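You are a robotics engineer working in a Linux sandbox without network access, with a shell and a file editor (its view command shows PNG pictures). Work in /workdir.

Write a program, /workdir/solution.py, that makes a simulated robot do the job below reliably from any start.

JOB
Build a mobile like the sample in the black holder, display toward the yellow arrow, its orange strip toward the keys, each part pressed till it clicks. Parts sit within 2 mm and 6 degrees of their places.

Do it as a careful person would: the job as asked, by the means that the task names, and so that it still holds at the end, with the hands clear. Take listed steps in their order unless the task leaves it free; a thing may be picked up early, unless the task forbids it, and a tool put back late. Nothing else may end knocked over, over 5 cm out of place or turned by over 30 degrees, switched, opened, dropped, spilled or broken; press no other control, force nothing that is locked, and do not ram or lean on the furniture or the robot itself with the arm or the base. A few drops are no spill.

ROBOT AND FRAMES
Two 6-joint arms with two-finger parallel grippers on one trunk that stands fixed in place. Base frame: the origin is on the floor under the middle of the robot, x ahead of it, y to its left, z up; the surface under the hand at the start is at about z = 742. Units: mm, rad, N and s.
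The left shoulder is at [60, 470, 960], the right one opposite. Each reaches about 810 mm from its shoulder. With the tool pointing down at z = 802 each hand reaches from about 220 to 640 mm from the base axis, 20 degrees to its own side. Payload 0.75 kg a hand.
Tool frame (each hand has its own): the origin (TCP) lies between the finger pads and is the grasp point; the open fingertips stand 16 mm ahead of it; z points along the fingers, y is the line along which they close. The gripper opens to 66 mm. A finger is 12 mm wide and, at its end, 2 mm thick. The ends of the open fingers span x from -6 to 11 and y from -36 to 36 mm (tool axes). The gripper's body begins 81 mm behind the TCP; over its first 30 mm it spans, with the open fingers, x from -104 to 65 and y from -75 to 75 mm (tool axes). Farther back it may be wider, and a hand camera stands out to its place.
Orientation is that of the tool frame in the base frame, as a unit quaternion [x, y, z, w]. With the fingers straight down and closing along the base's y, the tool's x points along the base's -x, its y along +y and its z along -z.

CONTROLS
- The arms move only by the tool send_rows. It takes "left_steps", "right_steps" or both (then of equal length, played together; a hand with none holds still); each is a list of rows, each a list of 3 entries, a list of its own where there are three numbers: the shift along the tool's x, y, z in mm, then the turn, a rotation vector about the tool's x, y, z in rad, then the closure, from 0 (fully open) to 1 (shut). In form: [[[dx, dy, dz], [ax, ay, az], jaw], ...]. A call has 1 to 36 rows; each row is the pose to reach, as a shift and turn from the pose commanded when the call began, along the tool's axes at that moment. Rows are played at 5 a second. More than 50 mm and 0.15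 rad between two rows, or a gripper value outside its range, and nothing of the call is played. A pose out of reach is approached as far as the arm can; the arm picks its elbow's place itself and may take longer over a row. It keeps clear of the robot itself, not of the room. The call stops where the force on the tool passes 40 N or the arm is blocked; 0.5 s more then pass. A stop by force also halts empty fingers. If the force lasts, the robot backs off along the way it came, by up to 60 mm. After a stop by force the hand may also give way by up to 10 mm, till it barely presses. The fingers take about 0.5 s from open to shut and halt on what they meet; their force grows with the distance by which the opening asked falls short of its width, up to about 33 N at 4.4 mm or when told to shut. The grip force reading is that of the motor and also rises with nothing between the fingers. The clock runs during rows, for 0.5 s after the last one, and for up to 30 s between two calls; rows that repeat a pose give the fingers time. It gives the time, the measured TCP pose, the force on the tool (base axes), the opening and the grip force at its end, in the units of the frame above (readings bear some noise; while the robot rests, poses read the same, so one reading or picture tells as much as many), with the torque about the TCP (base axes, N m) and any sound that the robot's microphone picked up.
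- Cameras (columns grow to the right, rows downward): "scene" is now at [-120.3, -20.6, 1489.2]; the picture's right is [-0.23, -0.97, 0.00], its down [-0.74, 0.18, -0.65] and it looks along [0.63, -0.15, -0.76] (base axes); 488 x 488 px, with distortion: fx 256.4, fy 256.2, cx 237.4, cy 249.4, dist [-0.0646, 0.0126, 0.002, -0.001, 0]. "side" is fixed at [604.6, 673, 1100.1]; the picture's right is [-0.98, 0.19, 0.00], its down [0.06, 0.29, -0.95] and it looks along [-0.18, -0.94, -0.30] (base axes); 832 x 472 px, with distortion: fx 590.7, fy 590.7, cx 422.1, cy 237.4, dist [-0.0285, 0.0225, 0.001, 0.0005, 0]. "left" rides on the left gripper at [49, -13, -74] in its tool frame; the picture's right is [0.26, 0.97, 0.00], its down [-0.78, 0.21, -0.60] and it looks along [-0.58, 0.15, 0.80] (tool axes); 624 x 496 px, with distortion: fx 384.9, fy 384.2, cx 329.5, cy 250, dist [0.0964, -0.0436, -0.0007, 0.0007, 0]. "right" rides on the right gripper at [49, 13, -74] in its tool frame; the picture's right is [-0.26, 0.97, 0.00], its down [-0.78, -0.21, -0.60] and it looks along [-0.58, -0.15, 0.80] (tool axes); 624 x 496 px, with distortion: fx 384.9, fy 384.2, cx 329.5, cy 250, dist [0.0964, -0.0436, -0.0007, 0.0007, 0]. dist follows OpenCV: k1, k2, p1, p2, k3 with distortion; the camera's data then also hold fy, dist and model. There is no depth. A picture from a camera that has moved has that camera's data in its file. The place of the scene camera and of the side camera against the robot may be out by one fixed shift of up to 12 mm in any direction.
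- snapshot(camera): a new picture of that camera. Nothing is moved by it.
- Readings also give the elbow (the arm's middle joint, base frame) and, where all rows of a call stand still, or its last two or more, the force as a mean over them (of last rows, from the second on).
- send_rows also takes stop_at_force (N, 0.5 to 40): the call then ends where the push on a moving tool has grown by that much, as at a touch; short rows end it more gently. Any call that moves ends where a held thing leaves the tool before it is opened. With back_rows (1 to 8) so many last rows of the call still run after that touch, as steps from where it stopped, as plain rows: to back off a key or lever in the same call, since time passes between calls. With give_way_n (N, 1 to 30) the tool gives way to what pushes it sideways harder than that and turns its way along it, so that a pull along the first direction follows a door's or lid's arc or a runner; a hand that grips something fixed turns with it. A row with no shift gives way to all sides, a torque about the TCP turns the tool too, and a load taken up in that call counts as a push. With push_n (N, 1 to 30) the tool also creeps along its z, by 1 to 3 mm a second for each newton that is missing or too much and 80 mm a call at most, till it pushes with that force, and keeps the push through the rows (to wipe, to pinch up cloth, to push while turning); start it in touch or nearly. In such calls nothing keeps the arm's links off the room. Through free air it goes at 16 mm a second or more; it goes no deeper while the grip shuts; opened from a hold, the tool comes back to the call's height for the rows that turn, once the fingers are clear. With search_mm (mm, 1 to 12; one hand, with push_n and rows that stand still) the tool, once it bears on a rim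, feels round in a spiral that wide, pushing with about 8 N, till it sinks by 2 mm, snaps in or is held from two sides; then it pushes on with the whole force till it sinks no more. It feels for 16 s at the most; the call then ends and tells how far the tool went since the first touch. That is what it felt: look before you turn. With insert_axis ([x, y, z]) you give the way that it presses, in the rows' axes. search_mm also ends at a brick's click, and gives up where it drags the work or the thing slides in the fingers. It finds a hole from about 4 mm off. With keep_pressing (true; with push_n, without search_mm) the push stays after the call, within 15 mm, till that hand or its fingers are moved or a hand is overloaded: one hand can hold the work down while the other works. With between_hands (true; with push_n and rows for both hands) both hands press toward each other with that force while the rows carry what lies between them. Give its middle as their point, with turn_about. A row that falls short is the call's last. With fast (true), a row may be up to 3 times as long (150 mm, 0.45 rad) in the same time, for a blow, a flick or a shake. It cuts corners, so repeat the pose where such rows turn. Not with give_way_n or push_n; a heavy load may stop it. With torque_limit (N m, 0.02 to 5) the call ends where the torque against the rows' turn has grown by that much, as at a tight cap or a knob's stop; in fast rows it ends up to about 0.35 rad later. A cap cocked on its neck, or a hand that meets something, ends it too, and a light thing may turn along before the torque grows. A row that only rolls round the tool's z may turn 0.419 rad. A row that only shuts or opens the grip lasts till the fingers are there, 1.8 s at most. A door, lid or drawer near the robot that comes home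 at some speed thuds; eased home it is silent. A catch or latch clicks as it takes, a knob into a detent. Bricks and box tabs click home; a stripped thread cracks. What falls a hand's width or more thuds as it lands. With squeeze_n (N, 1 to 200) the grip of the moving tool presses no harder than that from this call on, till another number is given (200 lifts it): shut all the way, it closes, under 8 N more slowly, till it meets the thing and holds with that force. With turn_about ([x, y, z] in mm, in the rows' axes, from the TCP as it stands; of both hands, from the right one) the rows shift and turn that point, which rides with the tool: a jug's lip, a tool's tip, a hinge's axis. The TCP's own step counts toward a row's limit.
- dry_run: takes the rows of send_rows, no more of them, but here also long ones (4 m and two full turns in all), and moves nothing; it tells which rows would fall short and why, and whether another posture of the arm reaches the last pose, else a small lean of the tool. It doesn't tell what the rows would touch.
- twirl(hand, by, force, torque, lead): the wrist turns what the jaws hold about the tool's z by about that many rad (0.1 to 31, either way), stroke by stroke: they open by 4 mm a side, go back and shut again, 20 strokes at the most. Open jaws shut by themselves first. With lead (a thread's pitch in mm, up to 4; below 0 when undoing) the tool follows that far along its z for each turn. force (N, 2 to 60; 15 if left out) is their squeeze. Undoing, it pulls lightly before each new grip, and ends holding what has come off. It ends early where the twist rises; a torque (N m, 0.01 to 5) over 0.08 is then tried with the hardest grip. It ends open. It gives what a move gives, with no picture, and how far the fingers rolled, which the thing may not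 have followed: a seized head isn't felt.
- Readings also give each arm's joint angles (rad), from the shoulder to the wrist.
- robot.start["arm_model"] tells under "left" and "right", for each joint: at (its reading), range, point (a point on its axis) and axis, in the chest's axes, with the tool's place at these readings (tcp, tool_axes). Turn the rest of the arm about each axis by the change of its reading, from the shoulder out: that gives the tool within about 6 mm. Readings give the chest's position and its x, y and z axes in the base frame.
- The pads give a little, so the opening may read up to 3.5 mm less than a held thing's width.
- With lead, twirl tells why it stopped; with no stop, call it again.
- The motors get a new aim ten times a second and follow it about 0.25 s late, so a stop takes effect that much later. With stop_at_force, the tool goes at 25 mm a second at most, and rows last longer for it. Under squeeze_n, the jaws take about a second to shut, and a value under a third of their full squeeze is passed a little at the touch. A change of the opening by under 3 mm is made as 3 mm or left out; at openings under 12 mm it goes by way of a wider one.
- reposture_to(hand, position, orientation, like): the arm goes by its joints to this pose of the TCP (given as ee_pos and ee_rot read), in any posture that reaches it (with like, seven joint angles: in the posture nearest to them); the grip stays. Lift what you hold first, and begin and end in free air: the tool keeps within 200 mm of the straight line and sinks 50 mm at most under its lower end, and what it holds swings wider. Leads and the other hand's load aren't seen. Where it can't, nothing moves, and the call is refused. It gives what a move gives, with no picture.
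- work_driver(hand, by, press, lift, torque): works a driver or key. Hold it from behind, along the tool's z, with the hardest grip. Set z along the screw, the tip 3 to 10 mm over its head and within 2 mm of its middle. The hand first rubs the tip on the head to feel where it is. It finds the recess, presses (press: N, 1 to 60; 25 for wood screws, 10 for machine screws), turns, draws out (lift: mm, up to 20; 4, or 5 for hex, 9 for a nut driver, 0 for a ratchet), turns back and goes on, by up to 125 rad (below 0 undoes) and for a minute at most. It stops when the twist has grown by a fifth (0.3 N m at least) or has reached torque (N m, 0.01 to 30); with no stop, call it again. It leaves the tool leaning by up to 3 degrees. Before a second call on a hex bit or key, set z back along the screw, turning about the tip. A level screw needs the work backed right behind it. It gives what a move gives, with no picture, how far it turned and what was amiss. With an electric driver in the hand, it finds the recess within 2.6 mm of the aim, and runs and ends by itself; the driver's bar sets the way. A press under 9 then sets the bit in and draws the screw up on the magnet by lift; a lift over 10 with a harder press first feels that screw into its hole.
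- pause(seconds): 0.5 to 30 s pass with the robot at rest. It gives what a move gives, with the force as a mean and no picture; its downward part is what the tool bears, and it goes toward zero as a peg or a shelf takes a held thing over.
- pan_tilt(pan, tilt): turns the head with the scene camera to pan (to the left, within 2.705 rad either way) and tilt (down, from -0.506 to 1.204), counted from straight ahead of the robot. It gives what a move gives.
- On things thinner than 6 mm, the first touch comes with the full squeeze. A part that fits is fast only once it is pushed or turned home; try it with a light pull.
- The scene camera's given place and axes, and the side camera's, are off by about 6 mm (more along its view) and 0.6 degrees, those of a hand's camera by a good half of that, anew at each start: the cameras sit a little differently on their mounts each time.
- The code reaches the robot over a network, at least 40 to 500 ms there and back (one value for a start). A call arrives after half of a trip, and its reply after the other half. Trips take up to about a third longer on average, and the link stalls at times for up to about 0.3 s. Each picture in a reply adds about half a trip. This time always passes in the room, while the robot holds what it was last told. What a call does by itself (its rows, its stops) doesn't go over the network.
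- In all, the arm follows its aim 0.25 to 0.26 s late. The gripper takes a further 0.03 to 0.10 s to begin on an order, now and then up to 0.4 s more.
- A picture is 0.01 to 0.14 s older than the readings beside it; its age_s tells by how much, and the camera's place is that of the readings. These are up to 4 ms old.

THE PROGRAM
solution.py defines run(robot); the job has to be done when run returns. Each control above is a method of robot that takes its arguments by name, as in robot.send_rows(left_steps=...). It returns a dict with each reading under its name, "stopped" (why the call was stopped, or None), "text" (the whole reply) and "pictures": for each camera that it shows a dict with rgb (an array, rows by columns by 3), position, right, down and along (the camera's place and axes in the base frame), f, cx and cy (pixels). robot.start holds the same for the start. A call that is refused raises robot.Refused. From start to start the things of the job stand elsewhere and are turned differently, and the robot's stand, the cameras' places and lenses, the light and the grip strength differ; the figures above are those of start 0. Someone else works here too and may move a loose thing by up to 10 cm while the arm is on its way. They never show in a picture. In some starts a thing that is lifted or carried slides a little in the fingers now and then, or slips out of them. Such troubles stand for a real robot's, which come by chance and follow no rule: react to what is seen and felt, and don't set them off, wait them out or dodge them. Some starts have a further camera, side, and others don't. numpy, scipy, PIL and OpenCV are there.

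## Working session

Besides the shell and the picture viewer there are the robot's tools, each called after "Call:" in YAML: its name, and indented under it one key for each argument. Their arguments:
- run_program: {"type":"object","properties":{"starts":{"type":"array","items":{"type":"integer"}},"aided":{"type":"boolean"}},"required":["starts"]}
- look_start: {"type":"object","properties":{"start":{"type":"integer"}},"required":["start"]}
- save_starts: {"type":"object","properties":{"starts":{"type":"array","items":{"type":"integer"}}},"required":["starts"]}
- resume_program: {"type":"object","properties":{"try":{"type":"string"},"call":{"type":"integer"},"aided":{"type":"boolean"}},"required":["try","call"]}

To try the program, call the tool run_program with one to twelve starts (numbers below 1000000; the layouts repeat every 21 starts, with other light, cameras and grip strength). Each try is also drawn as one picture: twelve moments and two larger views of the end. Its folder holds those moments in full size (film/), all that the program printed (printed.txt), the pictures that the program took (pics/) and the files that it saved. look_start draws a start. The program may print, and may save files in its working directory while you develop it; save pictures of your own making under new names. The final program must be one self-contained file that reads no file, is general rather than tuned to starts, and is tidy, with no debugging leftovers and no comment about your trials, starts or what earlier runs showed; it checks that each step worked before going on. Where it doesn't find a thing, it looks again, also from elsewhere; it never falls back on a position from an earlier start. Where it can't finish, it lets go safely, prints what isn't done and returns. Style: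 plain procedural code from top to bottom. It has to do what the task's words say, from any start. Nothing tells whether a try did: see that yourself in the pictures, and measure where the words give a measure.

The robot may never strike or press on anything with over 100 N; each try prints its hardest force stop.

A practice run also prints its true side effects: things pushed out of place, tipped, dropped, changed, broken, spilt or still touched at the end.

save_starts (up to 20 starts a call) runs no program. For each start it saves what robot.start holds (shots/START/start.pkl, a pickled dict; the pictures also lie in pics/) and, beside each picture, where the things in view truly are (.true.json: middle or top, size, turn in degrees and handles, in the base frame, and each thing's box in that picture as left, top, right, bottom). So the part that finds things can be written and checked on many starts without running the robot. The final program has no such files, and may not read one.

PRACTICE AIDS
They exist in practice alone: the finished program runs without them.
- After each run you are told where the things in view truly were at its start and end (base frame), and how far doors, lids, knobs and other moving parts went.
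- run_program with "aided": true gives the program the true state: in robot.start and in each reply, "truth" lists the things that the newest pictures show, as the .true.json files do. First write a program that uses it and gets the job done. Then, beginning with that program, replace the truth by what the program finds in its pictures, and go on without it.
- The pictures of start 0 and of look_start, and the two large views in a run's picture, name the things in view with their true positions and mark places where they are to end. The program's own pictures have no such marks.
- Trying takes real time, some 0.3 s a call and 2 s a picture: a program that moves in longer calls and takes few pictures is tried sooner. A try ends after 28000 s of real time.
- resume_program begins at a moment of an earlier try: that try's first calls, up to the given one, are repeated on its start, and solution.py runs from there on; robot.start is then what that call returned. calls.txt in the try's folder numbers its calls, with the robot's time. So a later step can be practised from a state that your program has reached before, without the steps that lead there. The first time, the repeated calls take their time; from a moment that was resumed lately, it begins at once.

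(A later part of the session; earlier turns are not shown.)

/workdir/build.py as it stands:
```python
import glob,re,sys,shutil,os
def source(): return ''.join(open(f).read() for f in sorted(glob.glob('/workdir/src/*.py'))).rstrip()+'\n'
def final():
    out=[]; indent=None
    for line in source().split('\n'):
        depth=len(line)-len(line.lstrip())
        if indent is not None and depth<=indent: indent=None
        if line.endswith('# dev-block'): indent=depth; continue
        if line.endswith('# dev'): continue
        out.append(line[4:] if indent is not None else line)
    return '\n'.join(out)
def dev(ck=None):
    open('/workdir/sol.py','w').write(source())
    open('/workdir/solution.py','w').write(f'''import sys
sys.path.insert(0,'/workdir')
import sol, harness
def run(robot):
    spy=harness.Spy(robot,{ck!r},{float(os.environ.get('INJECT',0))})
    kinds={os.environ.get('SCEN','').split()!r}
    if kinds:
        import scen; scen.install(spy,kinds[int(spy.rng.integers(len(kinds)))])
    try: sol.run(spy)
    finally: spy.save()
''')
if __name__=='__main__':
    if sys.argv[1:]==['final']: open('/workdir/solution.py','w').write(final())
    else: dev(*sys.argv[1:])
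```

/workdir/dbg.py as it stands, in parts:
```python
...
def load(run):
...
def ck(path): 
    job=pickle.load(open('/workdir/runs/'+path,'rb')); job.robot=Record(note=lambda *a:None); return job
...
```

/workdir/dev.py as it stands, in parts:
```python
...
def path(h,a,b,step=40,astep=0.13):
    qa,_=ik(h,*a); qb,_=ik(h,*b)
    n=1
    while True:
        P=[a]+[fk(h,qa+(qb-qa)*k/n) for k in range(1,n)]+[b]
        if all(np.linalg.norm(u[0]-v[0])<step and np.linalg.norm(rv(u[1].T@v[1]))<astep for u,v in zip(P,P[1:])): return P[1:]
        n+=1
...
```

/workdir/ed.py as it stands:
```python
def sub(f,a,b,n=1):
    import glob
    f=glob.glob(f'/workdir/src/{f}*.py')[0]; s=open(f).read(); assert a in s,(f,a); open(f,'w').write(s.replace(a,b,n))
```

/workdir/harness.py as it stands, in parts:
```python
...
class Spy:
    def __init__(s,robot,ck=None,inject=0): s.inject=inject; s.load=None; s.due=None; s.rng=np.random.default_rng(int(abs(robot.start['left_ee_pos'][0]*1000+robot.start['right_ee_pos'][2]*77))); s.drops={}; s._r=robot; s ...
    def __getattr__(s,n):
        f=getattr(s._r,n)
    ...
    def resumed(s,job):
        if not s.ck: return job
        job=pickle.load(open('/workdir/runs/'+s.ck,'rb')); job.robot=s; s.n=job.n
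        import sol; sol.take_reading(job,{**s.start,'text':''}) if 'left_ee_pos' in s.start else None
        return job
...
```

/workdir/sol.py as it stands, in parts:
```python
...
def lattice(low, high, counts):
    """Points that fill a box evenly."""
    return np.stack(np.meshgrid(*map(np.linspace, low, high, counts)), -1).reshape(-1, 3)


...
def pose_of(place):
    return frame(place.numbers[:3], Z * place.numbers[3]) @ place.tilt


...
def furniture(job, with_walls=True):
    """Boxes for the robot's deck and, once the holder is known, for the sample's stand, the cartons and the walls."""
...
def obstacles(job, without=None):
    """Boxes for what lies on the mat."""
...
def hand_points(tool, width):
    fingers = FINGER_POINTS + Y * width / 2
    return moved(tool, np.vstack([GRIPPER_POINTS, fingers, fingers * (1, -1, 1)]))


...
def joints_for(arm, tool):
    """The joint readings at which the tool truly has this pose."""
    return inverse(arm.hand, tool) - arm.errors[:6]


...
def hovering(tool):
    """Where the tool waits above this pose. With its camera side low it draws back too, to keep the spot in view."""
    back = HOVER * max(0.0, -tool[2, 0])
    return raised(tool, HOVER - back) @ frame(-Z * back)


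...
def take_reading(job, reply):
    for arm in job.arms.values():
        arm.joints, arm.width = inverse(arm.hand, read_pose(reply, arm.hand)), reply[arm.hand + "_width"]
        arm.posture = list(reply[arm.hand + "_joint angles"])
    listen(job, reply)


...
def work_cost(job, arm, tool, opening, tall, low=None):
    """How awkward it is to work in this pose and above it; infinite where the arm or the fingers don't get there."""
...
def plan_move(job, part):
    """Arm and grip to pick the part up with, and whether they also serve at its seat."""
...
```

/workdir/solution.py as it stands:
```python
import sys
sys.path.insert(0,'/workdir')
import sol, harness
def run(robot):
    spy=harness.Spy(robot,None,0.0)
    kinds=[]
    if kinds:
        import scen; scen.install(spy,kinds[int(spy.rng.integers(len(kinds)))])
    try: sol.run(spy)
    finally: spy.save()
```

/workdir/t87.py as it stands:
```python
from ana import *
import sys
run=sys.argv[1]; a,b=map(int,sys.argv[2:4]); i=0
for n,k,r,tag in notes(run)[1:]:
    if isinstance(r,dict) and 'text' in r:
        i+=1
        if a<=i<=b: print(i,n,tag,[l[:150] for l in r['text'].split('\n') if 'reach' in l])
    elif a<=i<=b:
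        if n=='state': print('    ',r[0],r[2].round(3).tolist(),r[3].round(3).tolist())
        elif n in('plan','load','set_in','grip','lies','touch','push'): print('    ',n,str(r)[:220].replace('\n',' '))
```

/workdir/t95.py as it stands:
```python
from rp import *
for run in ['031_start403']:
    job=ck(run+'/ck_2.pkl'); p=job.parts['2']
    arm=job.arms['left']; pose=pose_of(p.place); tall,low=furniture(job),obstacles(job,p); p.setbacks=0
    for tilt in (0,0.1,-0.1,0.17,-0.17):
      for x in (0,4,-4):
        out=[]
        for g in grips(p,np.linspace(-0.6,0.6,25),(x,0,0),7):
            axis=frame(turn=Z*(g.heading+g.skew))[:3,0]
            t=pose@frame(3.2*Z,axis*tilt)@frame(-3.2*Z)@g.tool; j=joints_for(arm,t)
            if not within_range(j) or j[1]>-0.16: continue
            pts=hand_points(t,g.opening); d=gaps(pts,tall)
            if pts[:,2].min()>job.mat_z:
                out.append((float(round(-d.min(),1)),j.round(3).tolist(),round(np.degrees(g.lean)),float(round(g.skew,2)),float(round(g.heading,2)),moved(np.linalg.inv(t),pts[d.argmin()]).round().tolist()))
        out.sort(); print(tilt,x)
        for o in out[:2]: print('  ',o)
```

```bash
cd /workdir && sed -e 's/^for run in .*/sol.GRIPPER_POINTS[:44,2]=np.where(sol.GRIPPER_POINTS[:44,2]==-70,-81,-111)\nfor run in ["031_start403"]:/; s/for tilt in (0,0.1,-0.1,0.17,-0.17)/for tilt in (0,)/; s/out\[:2\]/out[:5]/' t95.py > t96.py && OPENBLAS_NUM_THREADS=1 timeout 570 python t96.py | sed 's/np.float64//g'; cat runs/031_start403/calls.txt | sed -n '960,986p' | cut -c1-100 | head -30; python - <<'E'
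import pickle,sys
sys.path.insert(0,'/workdir')
for r in ('031_start403/ck_2.pkl','031_start417/ck_hash.pkl'):
    print(r,pickle.load(open('/workdir/runs/'+r,'rb')).n)
E
```

```text
0 0
   (-5.6, [-0.649, -0.183, 0.558, 0.841, 0.947, -1.5], -44, -0.55, 4.71, [6.0, 43.0, -50.0])
   (-5.4, [-0.665, -0.19, 0.609, 0.955, 0.926, -1.607], -48, -0.55, 4.71, [5.0, 43.0, -50.0])
   (-4.7, [-0.643, -0.179, 0.538, 0.769, 0.961, 1.697], 41, -0.55, 1.57, [24.0, -76.0, -81.0])
   (-4.6, [-0.677, -0.19, 0.64, 1.04, 0.92, -1.686], -51, -0.55, 4.71, [33.0, 43.0, -50.0])
   (-2.6, [-0.642, -0.216, 0.627, 0.856, 0.884, -1.489], -44, -0.6, 4.71, [6.0, 44.0, -50.0])
0 4
   (-8.6, [-0.672, -0.189, 0.608, 0.954, 0.932, -1.611], -48, -0.55, 4.71, [5.0, 43.0, -50.0])
   (-8.6, [-0.655, -0.183, 0.557, 0.842, 0.952, -1.505], -44, -0.55, 4.71, [6.0, 43.0, -50.0])
   (-7.7, [-0.684, -0.189, 0.638, 1.039, 0.926, -1.689], -51, -0.55, 4.71, [33.0, 43.0, -50.0])
   (-5.6, [-0.665, -0.222, 0.677, 0.978, 0.868, -1.61], -48, -0.6, 4.71, [6.0, 44.0, -50.0])
   (-5.6, [-0.649, -0.216, 0.626, 0.857, 0.889, -1.494], -44, -0.6, 4.71, [6.0, 44.0, -50.0])
0 -4
   (-7.8, [-0.65, -0.178, 0.537, 0.77, 0.966, 1.692], 41, -0.55, 1.57, [24.0, -76.0, -81.0])
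   (-4.4, [-0.644, -0.212, 0.607, 0.78, 0.903, 1.708], 41, -0.6, 1.57, [24.0, -76.0, -81.0])
   (-3.2, [-0.642, -0.184, 0.559, 0.841, 0.942, -1.495], -44, -0.55, 4.71, [6.0, 43.0, -50.0])
   (-2.4, [-0.658, -0.191, 0.611, 0.955, 0.92, -1.603], -48, -0.55, 4.71, [5.0, 43.0, -50.0])
   (-1.5, [-0.67, -0.191, 0.641, 1.041, 0.914, -1.683], -51, -0.55, 4.71, [33.0, 43.0, -50.0])
960 1689.2 s send_rows
961 1690.4 s send_rows
962 1692.5 s send_rows
963 1694.1 s send_rows
964 1697.6 s send_rows
965 1697.7 s snapshot
966 1707.9 s send_rows
967 1711.1 s send_rows
968 1711.2 s snapshot
969 1714.0 s send_rows
970 1715.0 s send_rows
971 1716.0 s send_rows
972 1716.8 s send_rows
973 1717.7 s reposture_to
974 1718.7 s send_rows
975 1719.7 s send_rows
976 1720.7 s send_rows
977 1721.7 s send_rows
978 1722.5 s send_rows
979 1723.4 s reposture_to
980 1724.4 s send_rows
981 1725.4 s send_rows
982 1726.4 s send_rows
983 1727.4 s send_rows
984 1728.8 s send_rows
985 1730.7 s send_rows
986 1737.4 s send_rows
031_start403/ck_2.pkl 965
031_start417/ck_hash.pkl 489
```

```bash
cd /workdir && cat > e2.py <<'E'
from ed import sub
sub('e','lattice((-18, -76, -100), (24, 76, -70), (2, 11, 2))','lattice((-18, -76, -105), (24, 76, -78), (2, 11, 2))')
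sub('g','''SKEWS = (0, -0.2, 0.2, -0.42, 0.42)
TIGHT_GRIPS = ([(np.linspace(-0.55, 0.55, 23), (0, 0, 0), 11)]
               + [(SKEWS, (x, 0, z), 7) for z in (0, 1.7) for x in (0, -4, 4)])
''','''SKEWS, FINE_SKEWS = (0, -0.2, 0.2, -0.42, 0.42), np.linspace(-0.55, 0.55, 23)
TIGHT_GRIPS = [(FINE_SKEWS, (0, 0, 0), 11)] + [(FINE_SKEWS, (x, 0, z), 7) for z in (0, 1.7) for x in (0, -4, 4)]
''')
sub('e','''FINGER_POINTS = np.array([(x, y, z) for z, low, high, thick in ((16, -2.5, 9.2, 2.5), (12, -3, 10, 4), (8, -4, 11, 6),
                                                                (0, -5, 13, 9), (-20, -12, 20, 16), (-50, -22, 33, 27))
                          for x in (low, (low + high) / 2, high) for y in (0, thick)])''',
'''FINGER_SECTIONS = ((16, -2.5, 9.2, 2.5), (12, -3, 10, 4), (8, -4, 11, 6), (0, -5, 13, 9), (-20, -12, 20, 16),
                   (-50, -22, 33, 27), (-66, -18, 27, 30))
FINGER_POINTS = np.array([(x, y, z) for z, low, high, thick in FINGER_SECTIONS
                          for x in (low, (low + high) / 2, high) for y in (0, thick)])''')
E
PYTHONPATH=. python e2.py
cat > t97.py <<'E'
from rp import *
for run,name in (('027_start109/ck_2.pkl','2'),('031_start403/ck_2.pkl','2'),('031_start417/ck_last.pkl','#'),('031_start403/ck_8.pkl','8')):
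    job=ck(run); p=job.parts[name]; p.setbacks=0; t0=time.time()
    try: a,g,d=plan_move(job,p)
    except Trouble as t: print(run,t,time.time()-t0); continue
    tool=pose_of(p.place)@g.tool
    print(run,a.hand,d,'lean %.0f skew %.2f grip cost %.2f total %.2f'%(np.degrees(g.lean),g.skew,g.cost,g.cost+work_cost(job,a,tool,g.opening,furniture(job),obstacles(job,p))),joints_for(a,tool).round(3).tolist(),'opening',g.opening-g.across,'gap',gap(hand_points(tool,g.opening),furniture(job)),gap(hand_points(hovering(tool),66),furniture(job)),'%.0fs'%(time.time()-t0))
E
OPENBLAS_NUM_THREADS=1 python t97.py
```

```text
027_start109/ck_2.pkl left False lean -48 skew -0.55 grip cost 3.91 total 5.85 [-0.666, -0.185, 0.599, 0.952, 0.935, -1.602] opening 7.0 gap 5.877154802452967 5.069341829579727 8s
031_start403/ck_2.pkl left False lean -48 skew -0.55 grip cost 3.91 total 5.87 [-0.665, -0.19, 0.609, 0.955, 0.926, -1.607] opening 7.0 gap 5.433036278037176 4.816830425458562 9s
031_start417/ck_last.pkl no grip reaches the # 3.607248306274414
031_start403/ck_8.pkl left False lean -44 skew 0.00 grip cost 1.51 total 2.96 [-0.635, -0.173, 0.535, -0.155, 0.461, 0.179] opening 11.999999999999998 gap 63.55254077493158 66.03768583730134 3s
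```

```bash
cd /workdir && python build.py 031_start403/ck_2.pkl
```

```text
(no output)
```

Call:
resume_program:
  try: "031_start403"
  call: 965
  aided: true

```text
start 403: the program crashed; ended at 1698 s after 0 calls; force stops 0; side effects: none; picture: runs/032_start403/film.png
truly, at the start (base frame, mm): keypad phone body middle [269.0, 134.0, 749.0], turned -43.0 degrees; small display middle [371.0, 256.0, 755.0], turned -51.0 degrees; call keycap middle [572.0, 116.0, 745.0], turned -113.0 degrees; end keycap middle [501.0, 68.0, 745.0], turned 15.0 degrees; one keycap middle [622.0, -193.0, 745.0], turned -37.0 degrees; two keycap middle [653.0, 175.0, 745.0], turned -36.0 degrees; three keycap middle [426.0, -56.0, 745.0], turned 174.0 degrees; four keycap middle [540.0, -187.0, 745.0], turned 99.0 degrees; five keycap middle [358.0, -41.0, 745.0], turned 69.0 degrees; six keycap middle [477.0, -82.0, 745.0], turned -49.0 degrees; seven keycap middle [469.0, -29.0, 745.0], turned 45.0 degrees; eight keycap middle [632.0, 30.0, 745.0], turned -42.0 degrees; nine keycap middle [457.0, 247.0, 745.0], turned -100.0 degrees; star keycap middle [613.0, -62.0, 745.0], turned -153.0 degrees; zero keycap middle [323.0, 25.0, 745.0], turned 97.0 degrees; hash keycap middle [454.0, -180.0, 745.0], turned -31.0 degrees
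truly, at the end (base frame, mm): keypad phone body middle [431.0, 106.0, 763.0], turned -45.0 degrees; small display middle [455.0, 130.0, 765.0], turned -45.0 degrees; call keycap middle [419.0, 118.0, 767.0], turned -45.0 degrees; end keycap middle [443.0, 95.0, 767.0], turned -45.0 degrees; one keycap middle [410.0, 109.0, 767.0], turned -45.0 degrees; two keycap middle [653.0, 175.0, 745.0], turned -36.0 degrees; three keycap middle [434.0, 85.0, 767.0], turned -46.0 degrees; four keycap middle [401.0, 100.0, 767.0], turned -45.0 degrees; five keycap middle [413.0, 88.0, 767.0], turned -45.0 degrees; six keycap middle [424.0, 76.0, 767.0], turned -45.0 degrees; seven keycap middle [392.0, 91.0, 767.0], turned -45.0 degrees; eight keycap middle [632.0, 30.0, 745.0], turned -42.0 degrees; nine keycap middle [415.0, 67.0, 767.0], turned -45.0 degrees; star keycap middle [383.0, 81.0, 767.0], turned -45.0 degrees; zero keycap middle [394.0, 70.0, 767.0], turned -45.0 degrees; hash keycap middle [406.0, 58.0, 767.0], turned -45.0 degrees
calls 0 real 0s cpu 1s
Traceback (most recent call last):
  File "solution.py", line 9, in run
    try: sol.run(spy)
         ~~~~~~~^^^^^
  File "/workdir/sol.py", line 1731, in run
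    job = Record(robot=robot, arms={hand: new_arm(robot.start, hand) for hand in SHOULDER}, places=[], sightings=[],
                                          ~~~~~~~^^^^^^^^^^^^^^^^^^^
  File "/workdir/sol.py", line 108, in new_arm
    return Record(hand=hand, errors=np.zeros(12), mount=np.linalg.inv(pose) @ camera_pose(start["pictures"][hand]),
                                                                                          ~~~~~~~~~~~~~~~~~^^^^^^
KeyError: 'right'
```

```bash
cd /workdir && python - <<'E'
s=open('harness.py').read()
s=s.replace("s.ck=ck; s.n=0\n","s.ck=ck; s.n=0; s.now=robot.start; s.start=pickle.load(open('/workdir/runs/'+ck.split('/')[0]+'/log.pkl','rb'))[0][2] if ck else robot.start\n")
s=s.replace("sol.take_reading(job,{**s.start,'text':''}) if 'left_ee_pos' in s.start else None","sol.take_reading(job,{**s.now,'text':''}) if 'left_ee_pos' in s.now else None")
open('harness.py','w').write(s)
E
grep -n "s.now" harness.py | cut -c1-80
```

```text
4:    def __init__(s,robot,ck=None,inject=0): s.inject=inject; s.load=None; s.du
36:        import sol; sol.take_reading(job,{**s.now,'text':''}) if 'left_ee_pos
```

Call:
resume_program:
  try: "031_start403"
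  call: 965
  aided: true

```text
start 403: the program ran to its end; ended at 2133 s after 269 calls; force stops 0; side effects: none; picture: runs/033_start403/film.png
truly, at the start (base frame, mm): keypad phone body middle [269.0, 134.0, 749.0], turned -43.0 degrees; small display middle [371.0, 256.0, 755.0], turned -51.0 degrees; call keycap middle [572.0, 116.0, 745.0], turned -113.0 degrees; end keycap middle [501.0, 68.0, 745.0], turned 15.0 degrees; one keycap middle [622.0, -193.0, 745.0], turned -37.0 degrees; two keycap middle [653.0, 175.0, 745.0], turned -36.0 degrees; three keycap middle [426.0, -56.0, 745.0], turned 174.0 degrees; four keycap middle [540.0, -187.0, 745.0], turned 99.0 degrees; five keycap middle [358.0, -41.0, 745.0], turned 69.0 degrees; six keycap middle [477.0, -82.0, 745.0], turned -49.0 degrees; seven keycap middle [469.0, -29.0, 745.0], turned 45.0 degrees; eight keycap middle [632.0, 30.0, 745.0], turned -42.0 degrees; nine keycap middle [457.0, 247.0, 745.0], turned -100.0 degrees; star keycap middle [613.0, -62.0, 745.0], turned -153.0 degrees; zero keycap middle [323.0, 25.0, 745.0], turned 97.0 degrees; hash keycap middle [454.0, -180.0, 745.0], turned -31.0 degrees
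truly, at the end (base frame, mm): keypad phone body middle [431.0, 106.0, 763.0], turned -45.0 degrees; small display middle [455.0, 130.0, 765.0], turned -45.0 degrees; call keycap middle [420.0, 118.0, 767.0], turned -45.0 degrees; end keycap middle [443.0, 94.0, 767.0], turned -44.0 degrees; one keycap middle [411.0, 109.0, 767.0], turned -44.0 degrees; two keycap middle [422.0, 97.0, 767.0], turned -45.0 degrees; three keycap middle [434.0, 85.0, 767.0], turned -46.0 degrees; four keycap middle [401.0, 99.0, 767.0], turned -45.0 degrees; five keycap middle [413.0, 88.0, 767.0], turned -45.0 degrees; six keycap middle [425.0, 76.0, 767.0], turned -45.0 degrees; seven keycap middle [392.0, 90.0, 767.0], turned -45.0 degrees; eight keycap middle [404.0, 78.0, 767.0], turned -45.0 degrees; nine keycap middle [416.0, 67.0, 767.0], turned -45.0 degrees; star keycap middle [383.0, 81.0, 767.0], turned -45.0 degrees; zero keycap middle [395.0, 69.0, 767.0], turned -44.0 degrees; hash keycap middle [406.0, 57.0, 767.0], turned -45.0 degrees
2: the 2 slipped out of the fingers
calls 1234 real 310s cpu 64s
```

```bash
cd /workdir && OPENBLAS_NUM_THREADS=1 python t87.py 033_start403 0 75 | grep -v "^[0-9]* send_rows 2 \[\]" | cut -c1-170 | awk 'NR<75'; cat t84.py | head -30
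```

```text
1 reposture_to  []
2 reposture_to  []
     plan ('2', 'left', False, np.float64(4.71238898038469), np.float64(3.9087802867600647), array([-3. , -4.9, 20.7, -1.2,  2.1,  0.5]), array([[  0.8,   0.6,   0. , 658
     left [-0.788, -0.436, 0.688, 0.646, 1.294, -0.49] [-0.781, -0.445, 0.68, 0.652, 1.294, -0.496]
     left [-0.699, -0.306, 0.735, 0.964, 0.934, -1.646] [-0.695, -0.31, 0.717, 0.964, 0.939, -1.641]
5 snapshot 2 []
     left [-0.667, -0.22, 0.621, 0.942, 0.928, -1.591] [-0.661, -0.23, 0.602, 0.946, 0.93, -1.59]
     left [-0.667, -0.216, 0.624, 0.955, 0.928, -1.6] [-0.661, -0.222, 0.602, 0.961, 0.935, -1.601]
     left [-0.667, -0.202, 0.616, 0.963, 0.935, -1.604] [-0.661, -0.215, 0.602, 0.969, 0.936, -1.611]
     left [-0.666, -0.197, 0.614, 0.966, 0.931, -1.618] [-0.661, -0.209, 0.602, 0.973, 0.93, -1.62]
     left [-0.666, -0.194, 0.618, 0.967, 0.923, -1.62] [-0.661, -0.204, 0.602, 0.974, 0.926, -1.616]
     left [-0.666, -0.192, 0.615, 0.965, 0.925, -1.614] [-0.661, -0.203, 0.602, 0.975, 0.925, -1.617]
     left [-0.666, -0.186, 0.606, 0.964, 0.928, -1.609] [-0.661, -0.202, 0.602, 0.977, 0.924, -1.619]
     left [-0.666, -0.187, 0.608, 0.97, 0.928, -1.614] [-0.661, -0.215, 0.602, 0.977, 0.924, -1.619]
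     grip ('2', array([-0.6, -0. ,  0.3,  0. ]), array([-0.7, -0.5, -0.2, -0. ]), 15.9, np.float64(31.768132801011518))
     left [-0.666, -0.26, 0.643, 0.943, 0.953, -1.574] [-0.666, -0.301, 0.639, 0.941, 0.956, -1.563]
     left [-0.642, -0.588, 0.816, 0.442, 1.216, -0.055] [-0.635, -0.628, 0.815, 0.439, 1.217, -0.042]
     left [-0.614, -0.557, 0.97, -0.018, 1.457, 1.35] [-0.609, -0.596, 0.975, -0.021, 1.458, 1.356]
     left [-0.592, -0.491, 1.118, -0.429, 1.67, 2.614] [-0.589, -0.504, 1.112, -0.436, 1.676, 2.622]
18 snapshot 2 []
     load ('2', 0.5319074988365173, array([-0.5,  1.7,  0. , -0. ,  0. ,  0.4]))
     left [-0.612, -0.487, 1.203, -0.444, 1.595, 2.639] [-0.615, -0.496, 1.208, -0.452, 1.591, 2.648]
     left [-0.611, -0.483, 1.211, -0.452, 1.581, 2.646] [-0.615, -0.487, 1.208, -0.456, 1.587, 2.652]
     left [-0.611, -0.478, 1.214, -0.452, 1.574, 2.651] [-0.615, -0.48, 1.208, -0.456, 1.581, 2.66]
     left [-0.611, -0.468, 1.214, -0.451, 1.572, 2.663] [-0.615, -0.476, 1.208, -0.455, 1.573, 2.669]
     left [-0.612, -0.468, 1.214, -0.45, 1.57, 2.664] [-0.615, -0.494, 1.208, -0.455, 1.573, 2.669]
     left [-0.612, -0.507, 1.23, -0.448, 1.581, 2.654] [-0.612, -0.539, 1.228, -0.451, 1.593, 2.648]
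     left [-0.612, -0.552, 1.24, -0.449, 1.624, 2.636] [-0.614, -0.585, 1.236, -0.454, 1.626, 2.632]
     plan ('2', 'left', True, np.float64(1.5707963267948966), np.float64(0.003140493668880153), array([-0. , -4.2, 19.4, -2.1, -2.1, -0.2]), array([[ -0. ,  -1. ,   0. , 
     left [-0.703, -0.791, 1.477, -0.274, 1.253, 0.877] [-0.71, -0.819, 1.474, -0.275, 1.254, 0.866]
     left [-0.79, -0.917, 1.686, -0.124, 0.913, -0.755] [-0.794, -0.938, 1.679, -0.119, 0.915, -0.767]
28 snapshot 2 []
     plan ('2', 'left', True, np.float64(1.5707963267948966), np.float64(0.003140493668880153), array([-0. , -4.2, 19.4, -2.1, -2.1, -0.2]), array([[ -0.5,  -0.8,   0. , 
     left [-0.773, -0.951, 1.75, -0.174, 0.823, -1.234] [-0.771, -0.971, 1.743, -0.177, 0.828, -1.239]
30 snapshot 2 []
     left [-0.772, -0.893, 1.761, -0.193, 0.758, -1.213] [-0.767, -0.899, 1.76, -0.192, 0.758, -1.213]
     left [-0.772, -0.884, 1.762, -0.192, 0.745, -1.214] [-0.767, -0.891, 1.76, -0.191, 0.743, -1.216]
     left [-0.771, -0.871, 1.761, -0.192, 0.738, -1.215] [-0.767, -0.882, 1.76, -0.192, 0.73, -1.216]
     left [-0.771, -0.871, 1.762, -0.197, 0.72, -1.207] [-0.767, -0.879, 1.76, -0.196, 0.72, -1.211]
     left [-0.772, -0.868, 1.764, -0.196, 0.724, -1.211] [-0.767, -0.876, 1.76, -0.196, 0.723, -1.212]
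     left [-0.771, -0.867, 1.764, -0.198, 0.725, -1.211] [-0.767, -0.889, 1.76, -0.196, 0.723, -1.212]
     grip ('2', array([ 0.7, -0.6,  0.2, -0. ]), array([ 0.8, -0.6,  0.2, -0. ]), 13.8, np.float64(27.0))
     left [-0.771, -0.962, 1.761, -0.178, 0.814, -1.231] [-0.771, -0.986, 1.743, -0.177, 0.818, -1.243]
     left [-0.799, -0.843, 1.501, -0.057, 0.946, -0.292] [-0.805, -0.851, 1.486, -0.057, 0.948, -0.285]
     left [-0.854, -0.628, 1.036, 0.152, 1.19, 1.4] [-0.858, -0.642, 1.025, 0.155, 1.185, 1.403]
40 snapshot 2 []
     load ('2', 0.9558030962944031, array([-0.1,  0.7,  0. ,  0. ,  0. ,  0. ]))
     left [-0.855, -0.593, 1.059, 0.156, 1.132, 1.401] [-0.862, -0.598, 1.048, 0.161, 1.136, 1.401]
42 reposture_to 2 []
     left [-0.856, -0.614, 1.051, 0.156, 1.16, 1.407] [-0.856, -0.651, 1.034, 0.155, 1.164, 1.412]
     left [-0.856, -0.647, 1.037, 0.153, 1.205, 1.411] [-0.857, -0.682, 1.017, 0.152, 1.211, 1.42]
     left [-0.855, -0.641, 1.039, 0.16, 1.189, 1.411] [-0.851, -0.654, 1.032, 0.16, 1.184, 1.409]
46 snapshot 2 []
     left [-0.91, -0.813, 1.329, 0.326, 0.898, 2.007] [-0.913, -0.842, 1.327, 0.326, 0.894, 2.016]
48 snapshot 2 []
     left [-0.871, -0.942, 1.342, 0.224, 0.947, 2.396] [-0.867, -0.97, 1.33, 0.225, 0.943, 2.397]
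50 snapshot 2 []
     left [-0.875, -0.851, 1.416, 0.265, 0.763, 2.328] [-0.879, -0.858, 1.409, 0.269, 0.759, 2.323]
52 snapshot 2 []
     left [-0.885, -0.717, 0.986, 0.268, 1.293, 1.552] [-0.89, -0.726, 0.967, 0.267, 1.293, 1.551]
     left [-0.891, -0.609, 0.633, 0.268, 1.732, 0.916] [-0.895, -0.622, 0.619, 0.269, 1.732, 0.913]
55 snapshot 2 []
     plan ('2 roll stray', 'left', False, np.float64(4.71238898038469), np.float64(1.799556595441821), array([ 0. , -5.8, 20.7, -1.7,  1.7,  0.8]), array([[ -0.7,  -0.7, 
     left [-0.644, -0.467, 0.694, -0.289, 1.652, 1.563] [-0.638, -0.475, 0.69, -0.296, 1.653, 1.571]
     left [-0.443, -0.351, 0.735, -0.734, 1.592, 2.084] [-0.441, -0.367, 0.728, -0.743, 1.594, 2.085]
     left [-0.47, -0.352, 0.813, -0.752, 1.521, 2.109] [-0.477, -0.356, 0.798, -0.758, 1.527, 2.112]
     left [-0.47, -0.34, 0.813, -0.76, 1.519, 2.134] [-0.477, -0.346, 0.798, -0.77, 1.522, 2.131]
     left [-0.471, -0.335, 0.816, -0.762, 1.511, 2.133] [-0.477, -0.34, 0.798, -0.774, 1.512, 2.132]
     left [-0.471, -0.326, 0.809, -0.766, 1.51, 2.135] [-0.477, -0.337, 0.798, -0.777, 1.503, 2.139]
     left [-0.47, -0.325, 0.806, -0.771, 1.504, 2.134] [-0.477, -0.351, 0.798, -0.777, 1.503, 2.139]
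     grip ('2', array([ 0.9, -0.2, -0. ,  0. ]), array([-0.8,  1.2, -0.2, -0. ]), 13.8, np.float64(27.0))
     left [-0.471, -0.394, 0.824, -0.765, 1.542, 2.096] [-0.47, -0.43, 0.819, -0.767, 1.546, 2.088]
     left [-0.52, -0.66, 1.252, -0.717, 1.213, 0.312] [-0.526, -0.695, 1.256, -0.722, 1.209, 0.31]
     left [-0.559, -0.788, 1.586, -0.686, 0.959, -1.088] [-0.562, -0.813, 1.586, -0.693, 0.951, -1.084]
from ana import *
import pickle
run=sys.argv[1]; tagw=sys.argv[2]; a,b=int(sys.argv[4]),int(sys.argv[5]); i=0; last=None
for n,k,r,tag in notes(run)[1:]:
    if isinstance(r,dict) and 'text' in r:
        i+=1; rep=r
        for t in r.get('truth',[]) or []:
            if t['name']==sys.argv[3] and (t['centre'],t['tilt'])!=last: last=(t['centre'],t['tilt']); print(i,n,'truth',t['centre'],t['yaw'],t['tilt'])
    elif tag==tagw and n=='plan' and i<b+200: print(i,n,r[:3],round(r[4],2),r[5].round(2),r[6][:3,3].round())
    elif tag==tagw and n=='grip' and a<=i<=b: print(i,n,r)
    elif tag==tagw and n=='state' and a<=i<=b: print(i,'tip',moved(r[1],TIP).round(1),'joints',r[2].round(3).tolist(),'cmd-j',((r[3]-r[2])*1000).round().tolist(),rep[r[0]+'_ft_force'],rep[r[0]+'_width'],'REACH' if 'out of reach' in rep['text'] else '')
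```

```bash
cd /workdir && OPENBLAS_NUM_THREADS=1 python t84.py 033_start403 2 'two keycap' 38 44 | cut -c1-220
```

```text
1 reposture_to truth [653.0, 175.0, 745.0] -36.0 0
2 plan ('2', 'left', False) 3.91 [-3.  -4.9 20.7 -1.1  2.1  0.5] [658. 179. 744.]
13 send_rows truth [653.0, 175.0, 746.0] -37.0 0
14 send_rows truth [651.0, 176.0, 777.0] -36.0 0
15 send_rows truth [567.0, 198.0, 867.0] -101.0 46
16 send_rows truth [446.0, 202.0, 797.0] 176.0 52
17 send_rows truth [334.0, 181.0, 777.0] 122.0 1
19 send_rows truth [312.0, 182.0, 757.0] 122.0 0
20 send_rows truth [311.0, 182.0, 753.0] 122.0 0
21 send_rows truth [310.0, 182.0, 750.0] 122.0 0
22 send_rows truth [309.0, 183.0, 746.0] 122.0 1
23 send_rows truth [309.0, 183.0, 745.0] 122.0 0
25 plan ('2', 'left', True) 0.0 [-0.  -4.2 19.4 -2.1 -2.1 -0.1] [313. 185. 743.]
28 plan ('2', 'left', True) 0.0 [-0.  -4.2 19.4 -2.1 -2.1 -0.1] [314. 185. 743.]
36 send_rows truth [308.0, 184.0, 746.0] 122.0 0
37 send_rows truth [308.0, 184.0, 783.0] 122.0 0
38 send_rows truth [353.0, 151.0, 790.0] 61.0 6
38 tip [356.9 153.3 791.5] joints [-0.799, -0.843, 1.501, -0.057, 0.946, -0.292] cmd-j [-6.0, -8.0, -16.0, 1.0, 2.0, 7.0] [-2.9, 3.3, 0.8] 13.8 
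39 send_rows truth [424.0, 99.0, 807.0] -45.0 1
39 tip [429.7 102.3 809.3] joints [-0.854, -0.628, 1.036, 0.152, 1.19, 1.4] cmd-j [-4.0, -14.0, -11.0, 3.0, -5.0, 4.0] [-3.8, 4.8, 0.8] 13.8 
41 send_rows truth [437.0, 113.0, 771.0] -45.0 59
41 tip [428.7 102.5 784.8] joints [-0.855, -0.593, 1.059, 0.156, 1.132, 1.401] cmd-j [-7.0, -5.0, -10.0, 5.0, 4.0, 0.0] [0.8, -0.1, 1.6] 0.0 
43 tip [428.8 102.3 798.1] joints [-0.856, -0.614, 1.051, 0.156, 1.16, 1.407] cmd-j [-0.0, -36.0, -17.0, -2.0, 4.0, 5.0] [1.0, -1.0, -3.0] 0.0 
44 tip [428.8 102.3 818.9] joints [-0.856, -0.647, 1.037, 0.153, 1.205, 1.411] cmd-j [-1.0, -35.0, -20.0, -1.0, 7.0, 9.0] [0.2, 0.4, -2.4] 66.0 
55 plan ('2 roll stray', 'left', False) 1.8 [ 0.  -5.8 20.7 -1.7  1.7  0.8] [445. 117. 767.]
62 send_rows truth [438.0, 112.0, 771.0] -46.0 57
63 send_rows truth [437.0, 113.0, 804.0] -46.0 57
64 send_rows truth [395.0, 124.0, 813.0] 64.0 38
65 send_rows truth [349.0, 149.0, 781.0] 145.0 23
67 send_rows truth [349.0, 148.0, 756.0] 146.0 23
68 send_rows truth [348.0, 147.0, 753.0] 146.0 23
69 send_rows truth [347.0, 146.0, 749.0] 145.0 24
70 send_rows truth [347.0, 147.0, 747.0] 145.0 23
72 send_rows truth [347.0, 147.0, 747.0] 146.0 24
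73 send_rows truth [348.0, 146.0, 747.0] 146.0 24
75 send_rows truth [348.0, 146.0, 747.0] 145.0 23
78 send_rows truth [348.0, 146.0, 745.0] 146.0 0
84 plan ('2', 'left', True) 0.08 [-0.  -3.6 19.3 -2.2 -2.2 -0.1] [354. 148. 743.]
94 send_rows truth [348.0, 146.0, 746.0] 146.0 0
95 send_rows truth [348.0, 146.0, 782.0] 145.0 0
96 send_rows truth [390.0, 119.0, 801.0] 46.0 5
97 send_rows truth [424.0, 99.0, 806.0] -44.0 1
99 send_rows truth [423.0, 98.0, 783.0] -45.0 0
100 send_rows truth [421.0, 99.0, 776.0] -46.0 1
101 send_rows truth [422.0, 95.0, 775.0] -46.0 1
102 send_rows truth [421.0, 96.0, 772.0] -46.0 1
103 send_rows truth [423.0, 96.0, 772.0] -45.0 1
105 send_rows truth [422.0, 96.0, 772.0] -45.0 1
106 send_rows truth [421.0, 97.0, 772.0] -45.0 1
108 send_rows truth [422.0, 98.0, 773.0] -46.0 0
109 send_rows truth [423.0, 96.0, 773.0] -46.0 0
111 send_rows truth [422.0, 96.0, 773.0] -45.0 1
112 send_rows truth [422.0, 97.0, 768.0] -45.0 0
125 send_rows truth [422.0, 97.0, 767.0] -46.0 0
126 send_rows truth [422.0, 97.0, 766.0] -46.0 1
127 send_rows truth [422.0, 96.0, 767.0] -46.0 0
183 send_rows truth [422.0, 97.0, 767.0] -46.0 0
234 send_rows truth [422.0, 96.0, 767.0] -45.0 0
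260 send_rows truth [422.0, 97.0, 767.0] -45.0 0
263 send_rows truth [422.0, 97.0, 766.0] -45.0 0
264 send_rows truth [422.0, 97.0, 767.0] -45.0 0
```

```bash
cd /workdir && python build.py && cat solution.py | grep -n "Spy\|kinds="
```

```text
5:    spy=harness.Spy(robot,None,0.0)
6:    kinds=[]
```

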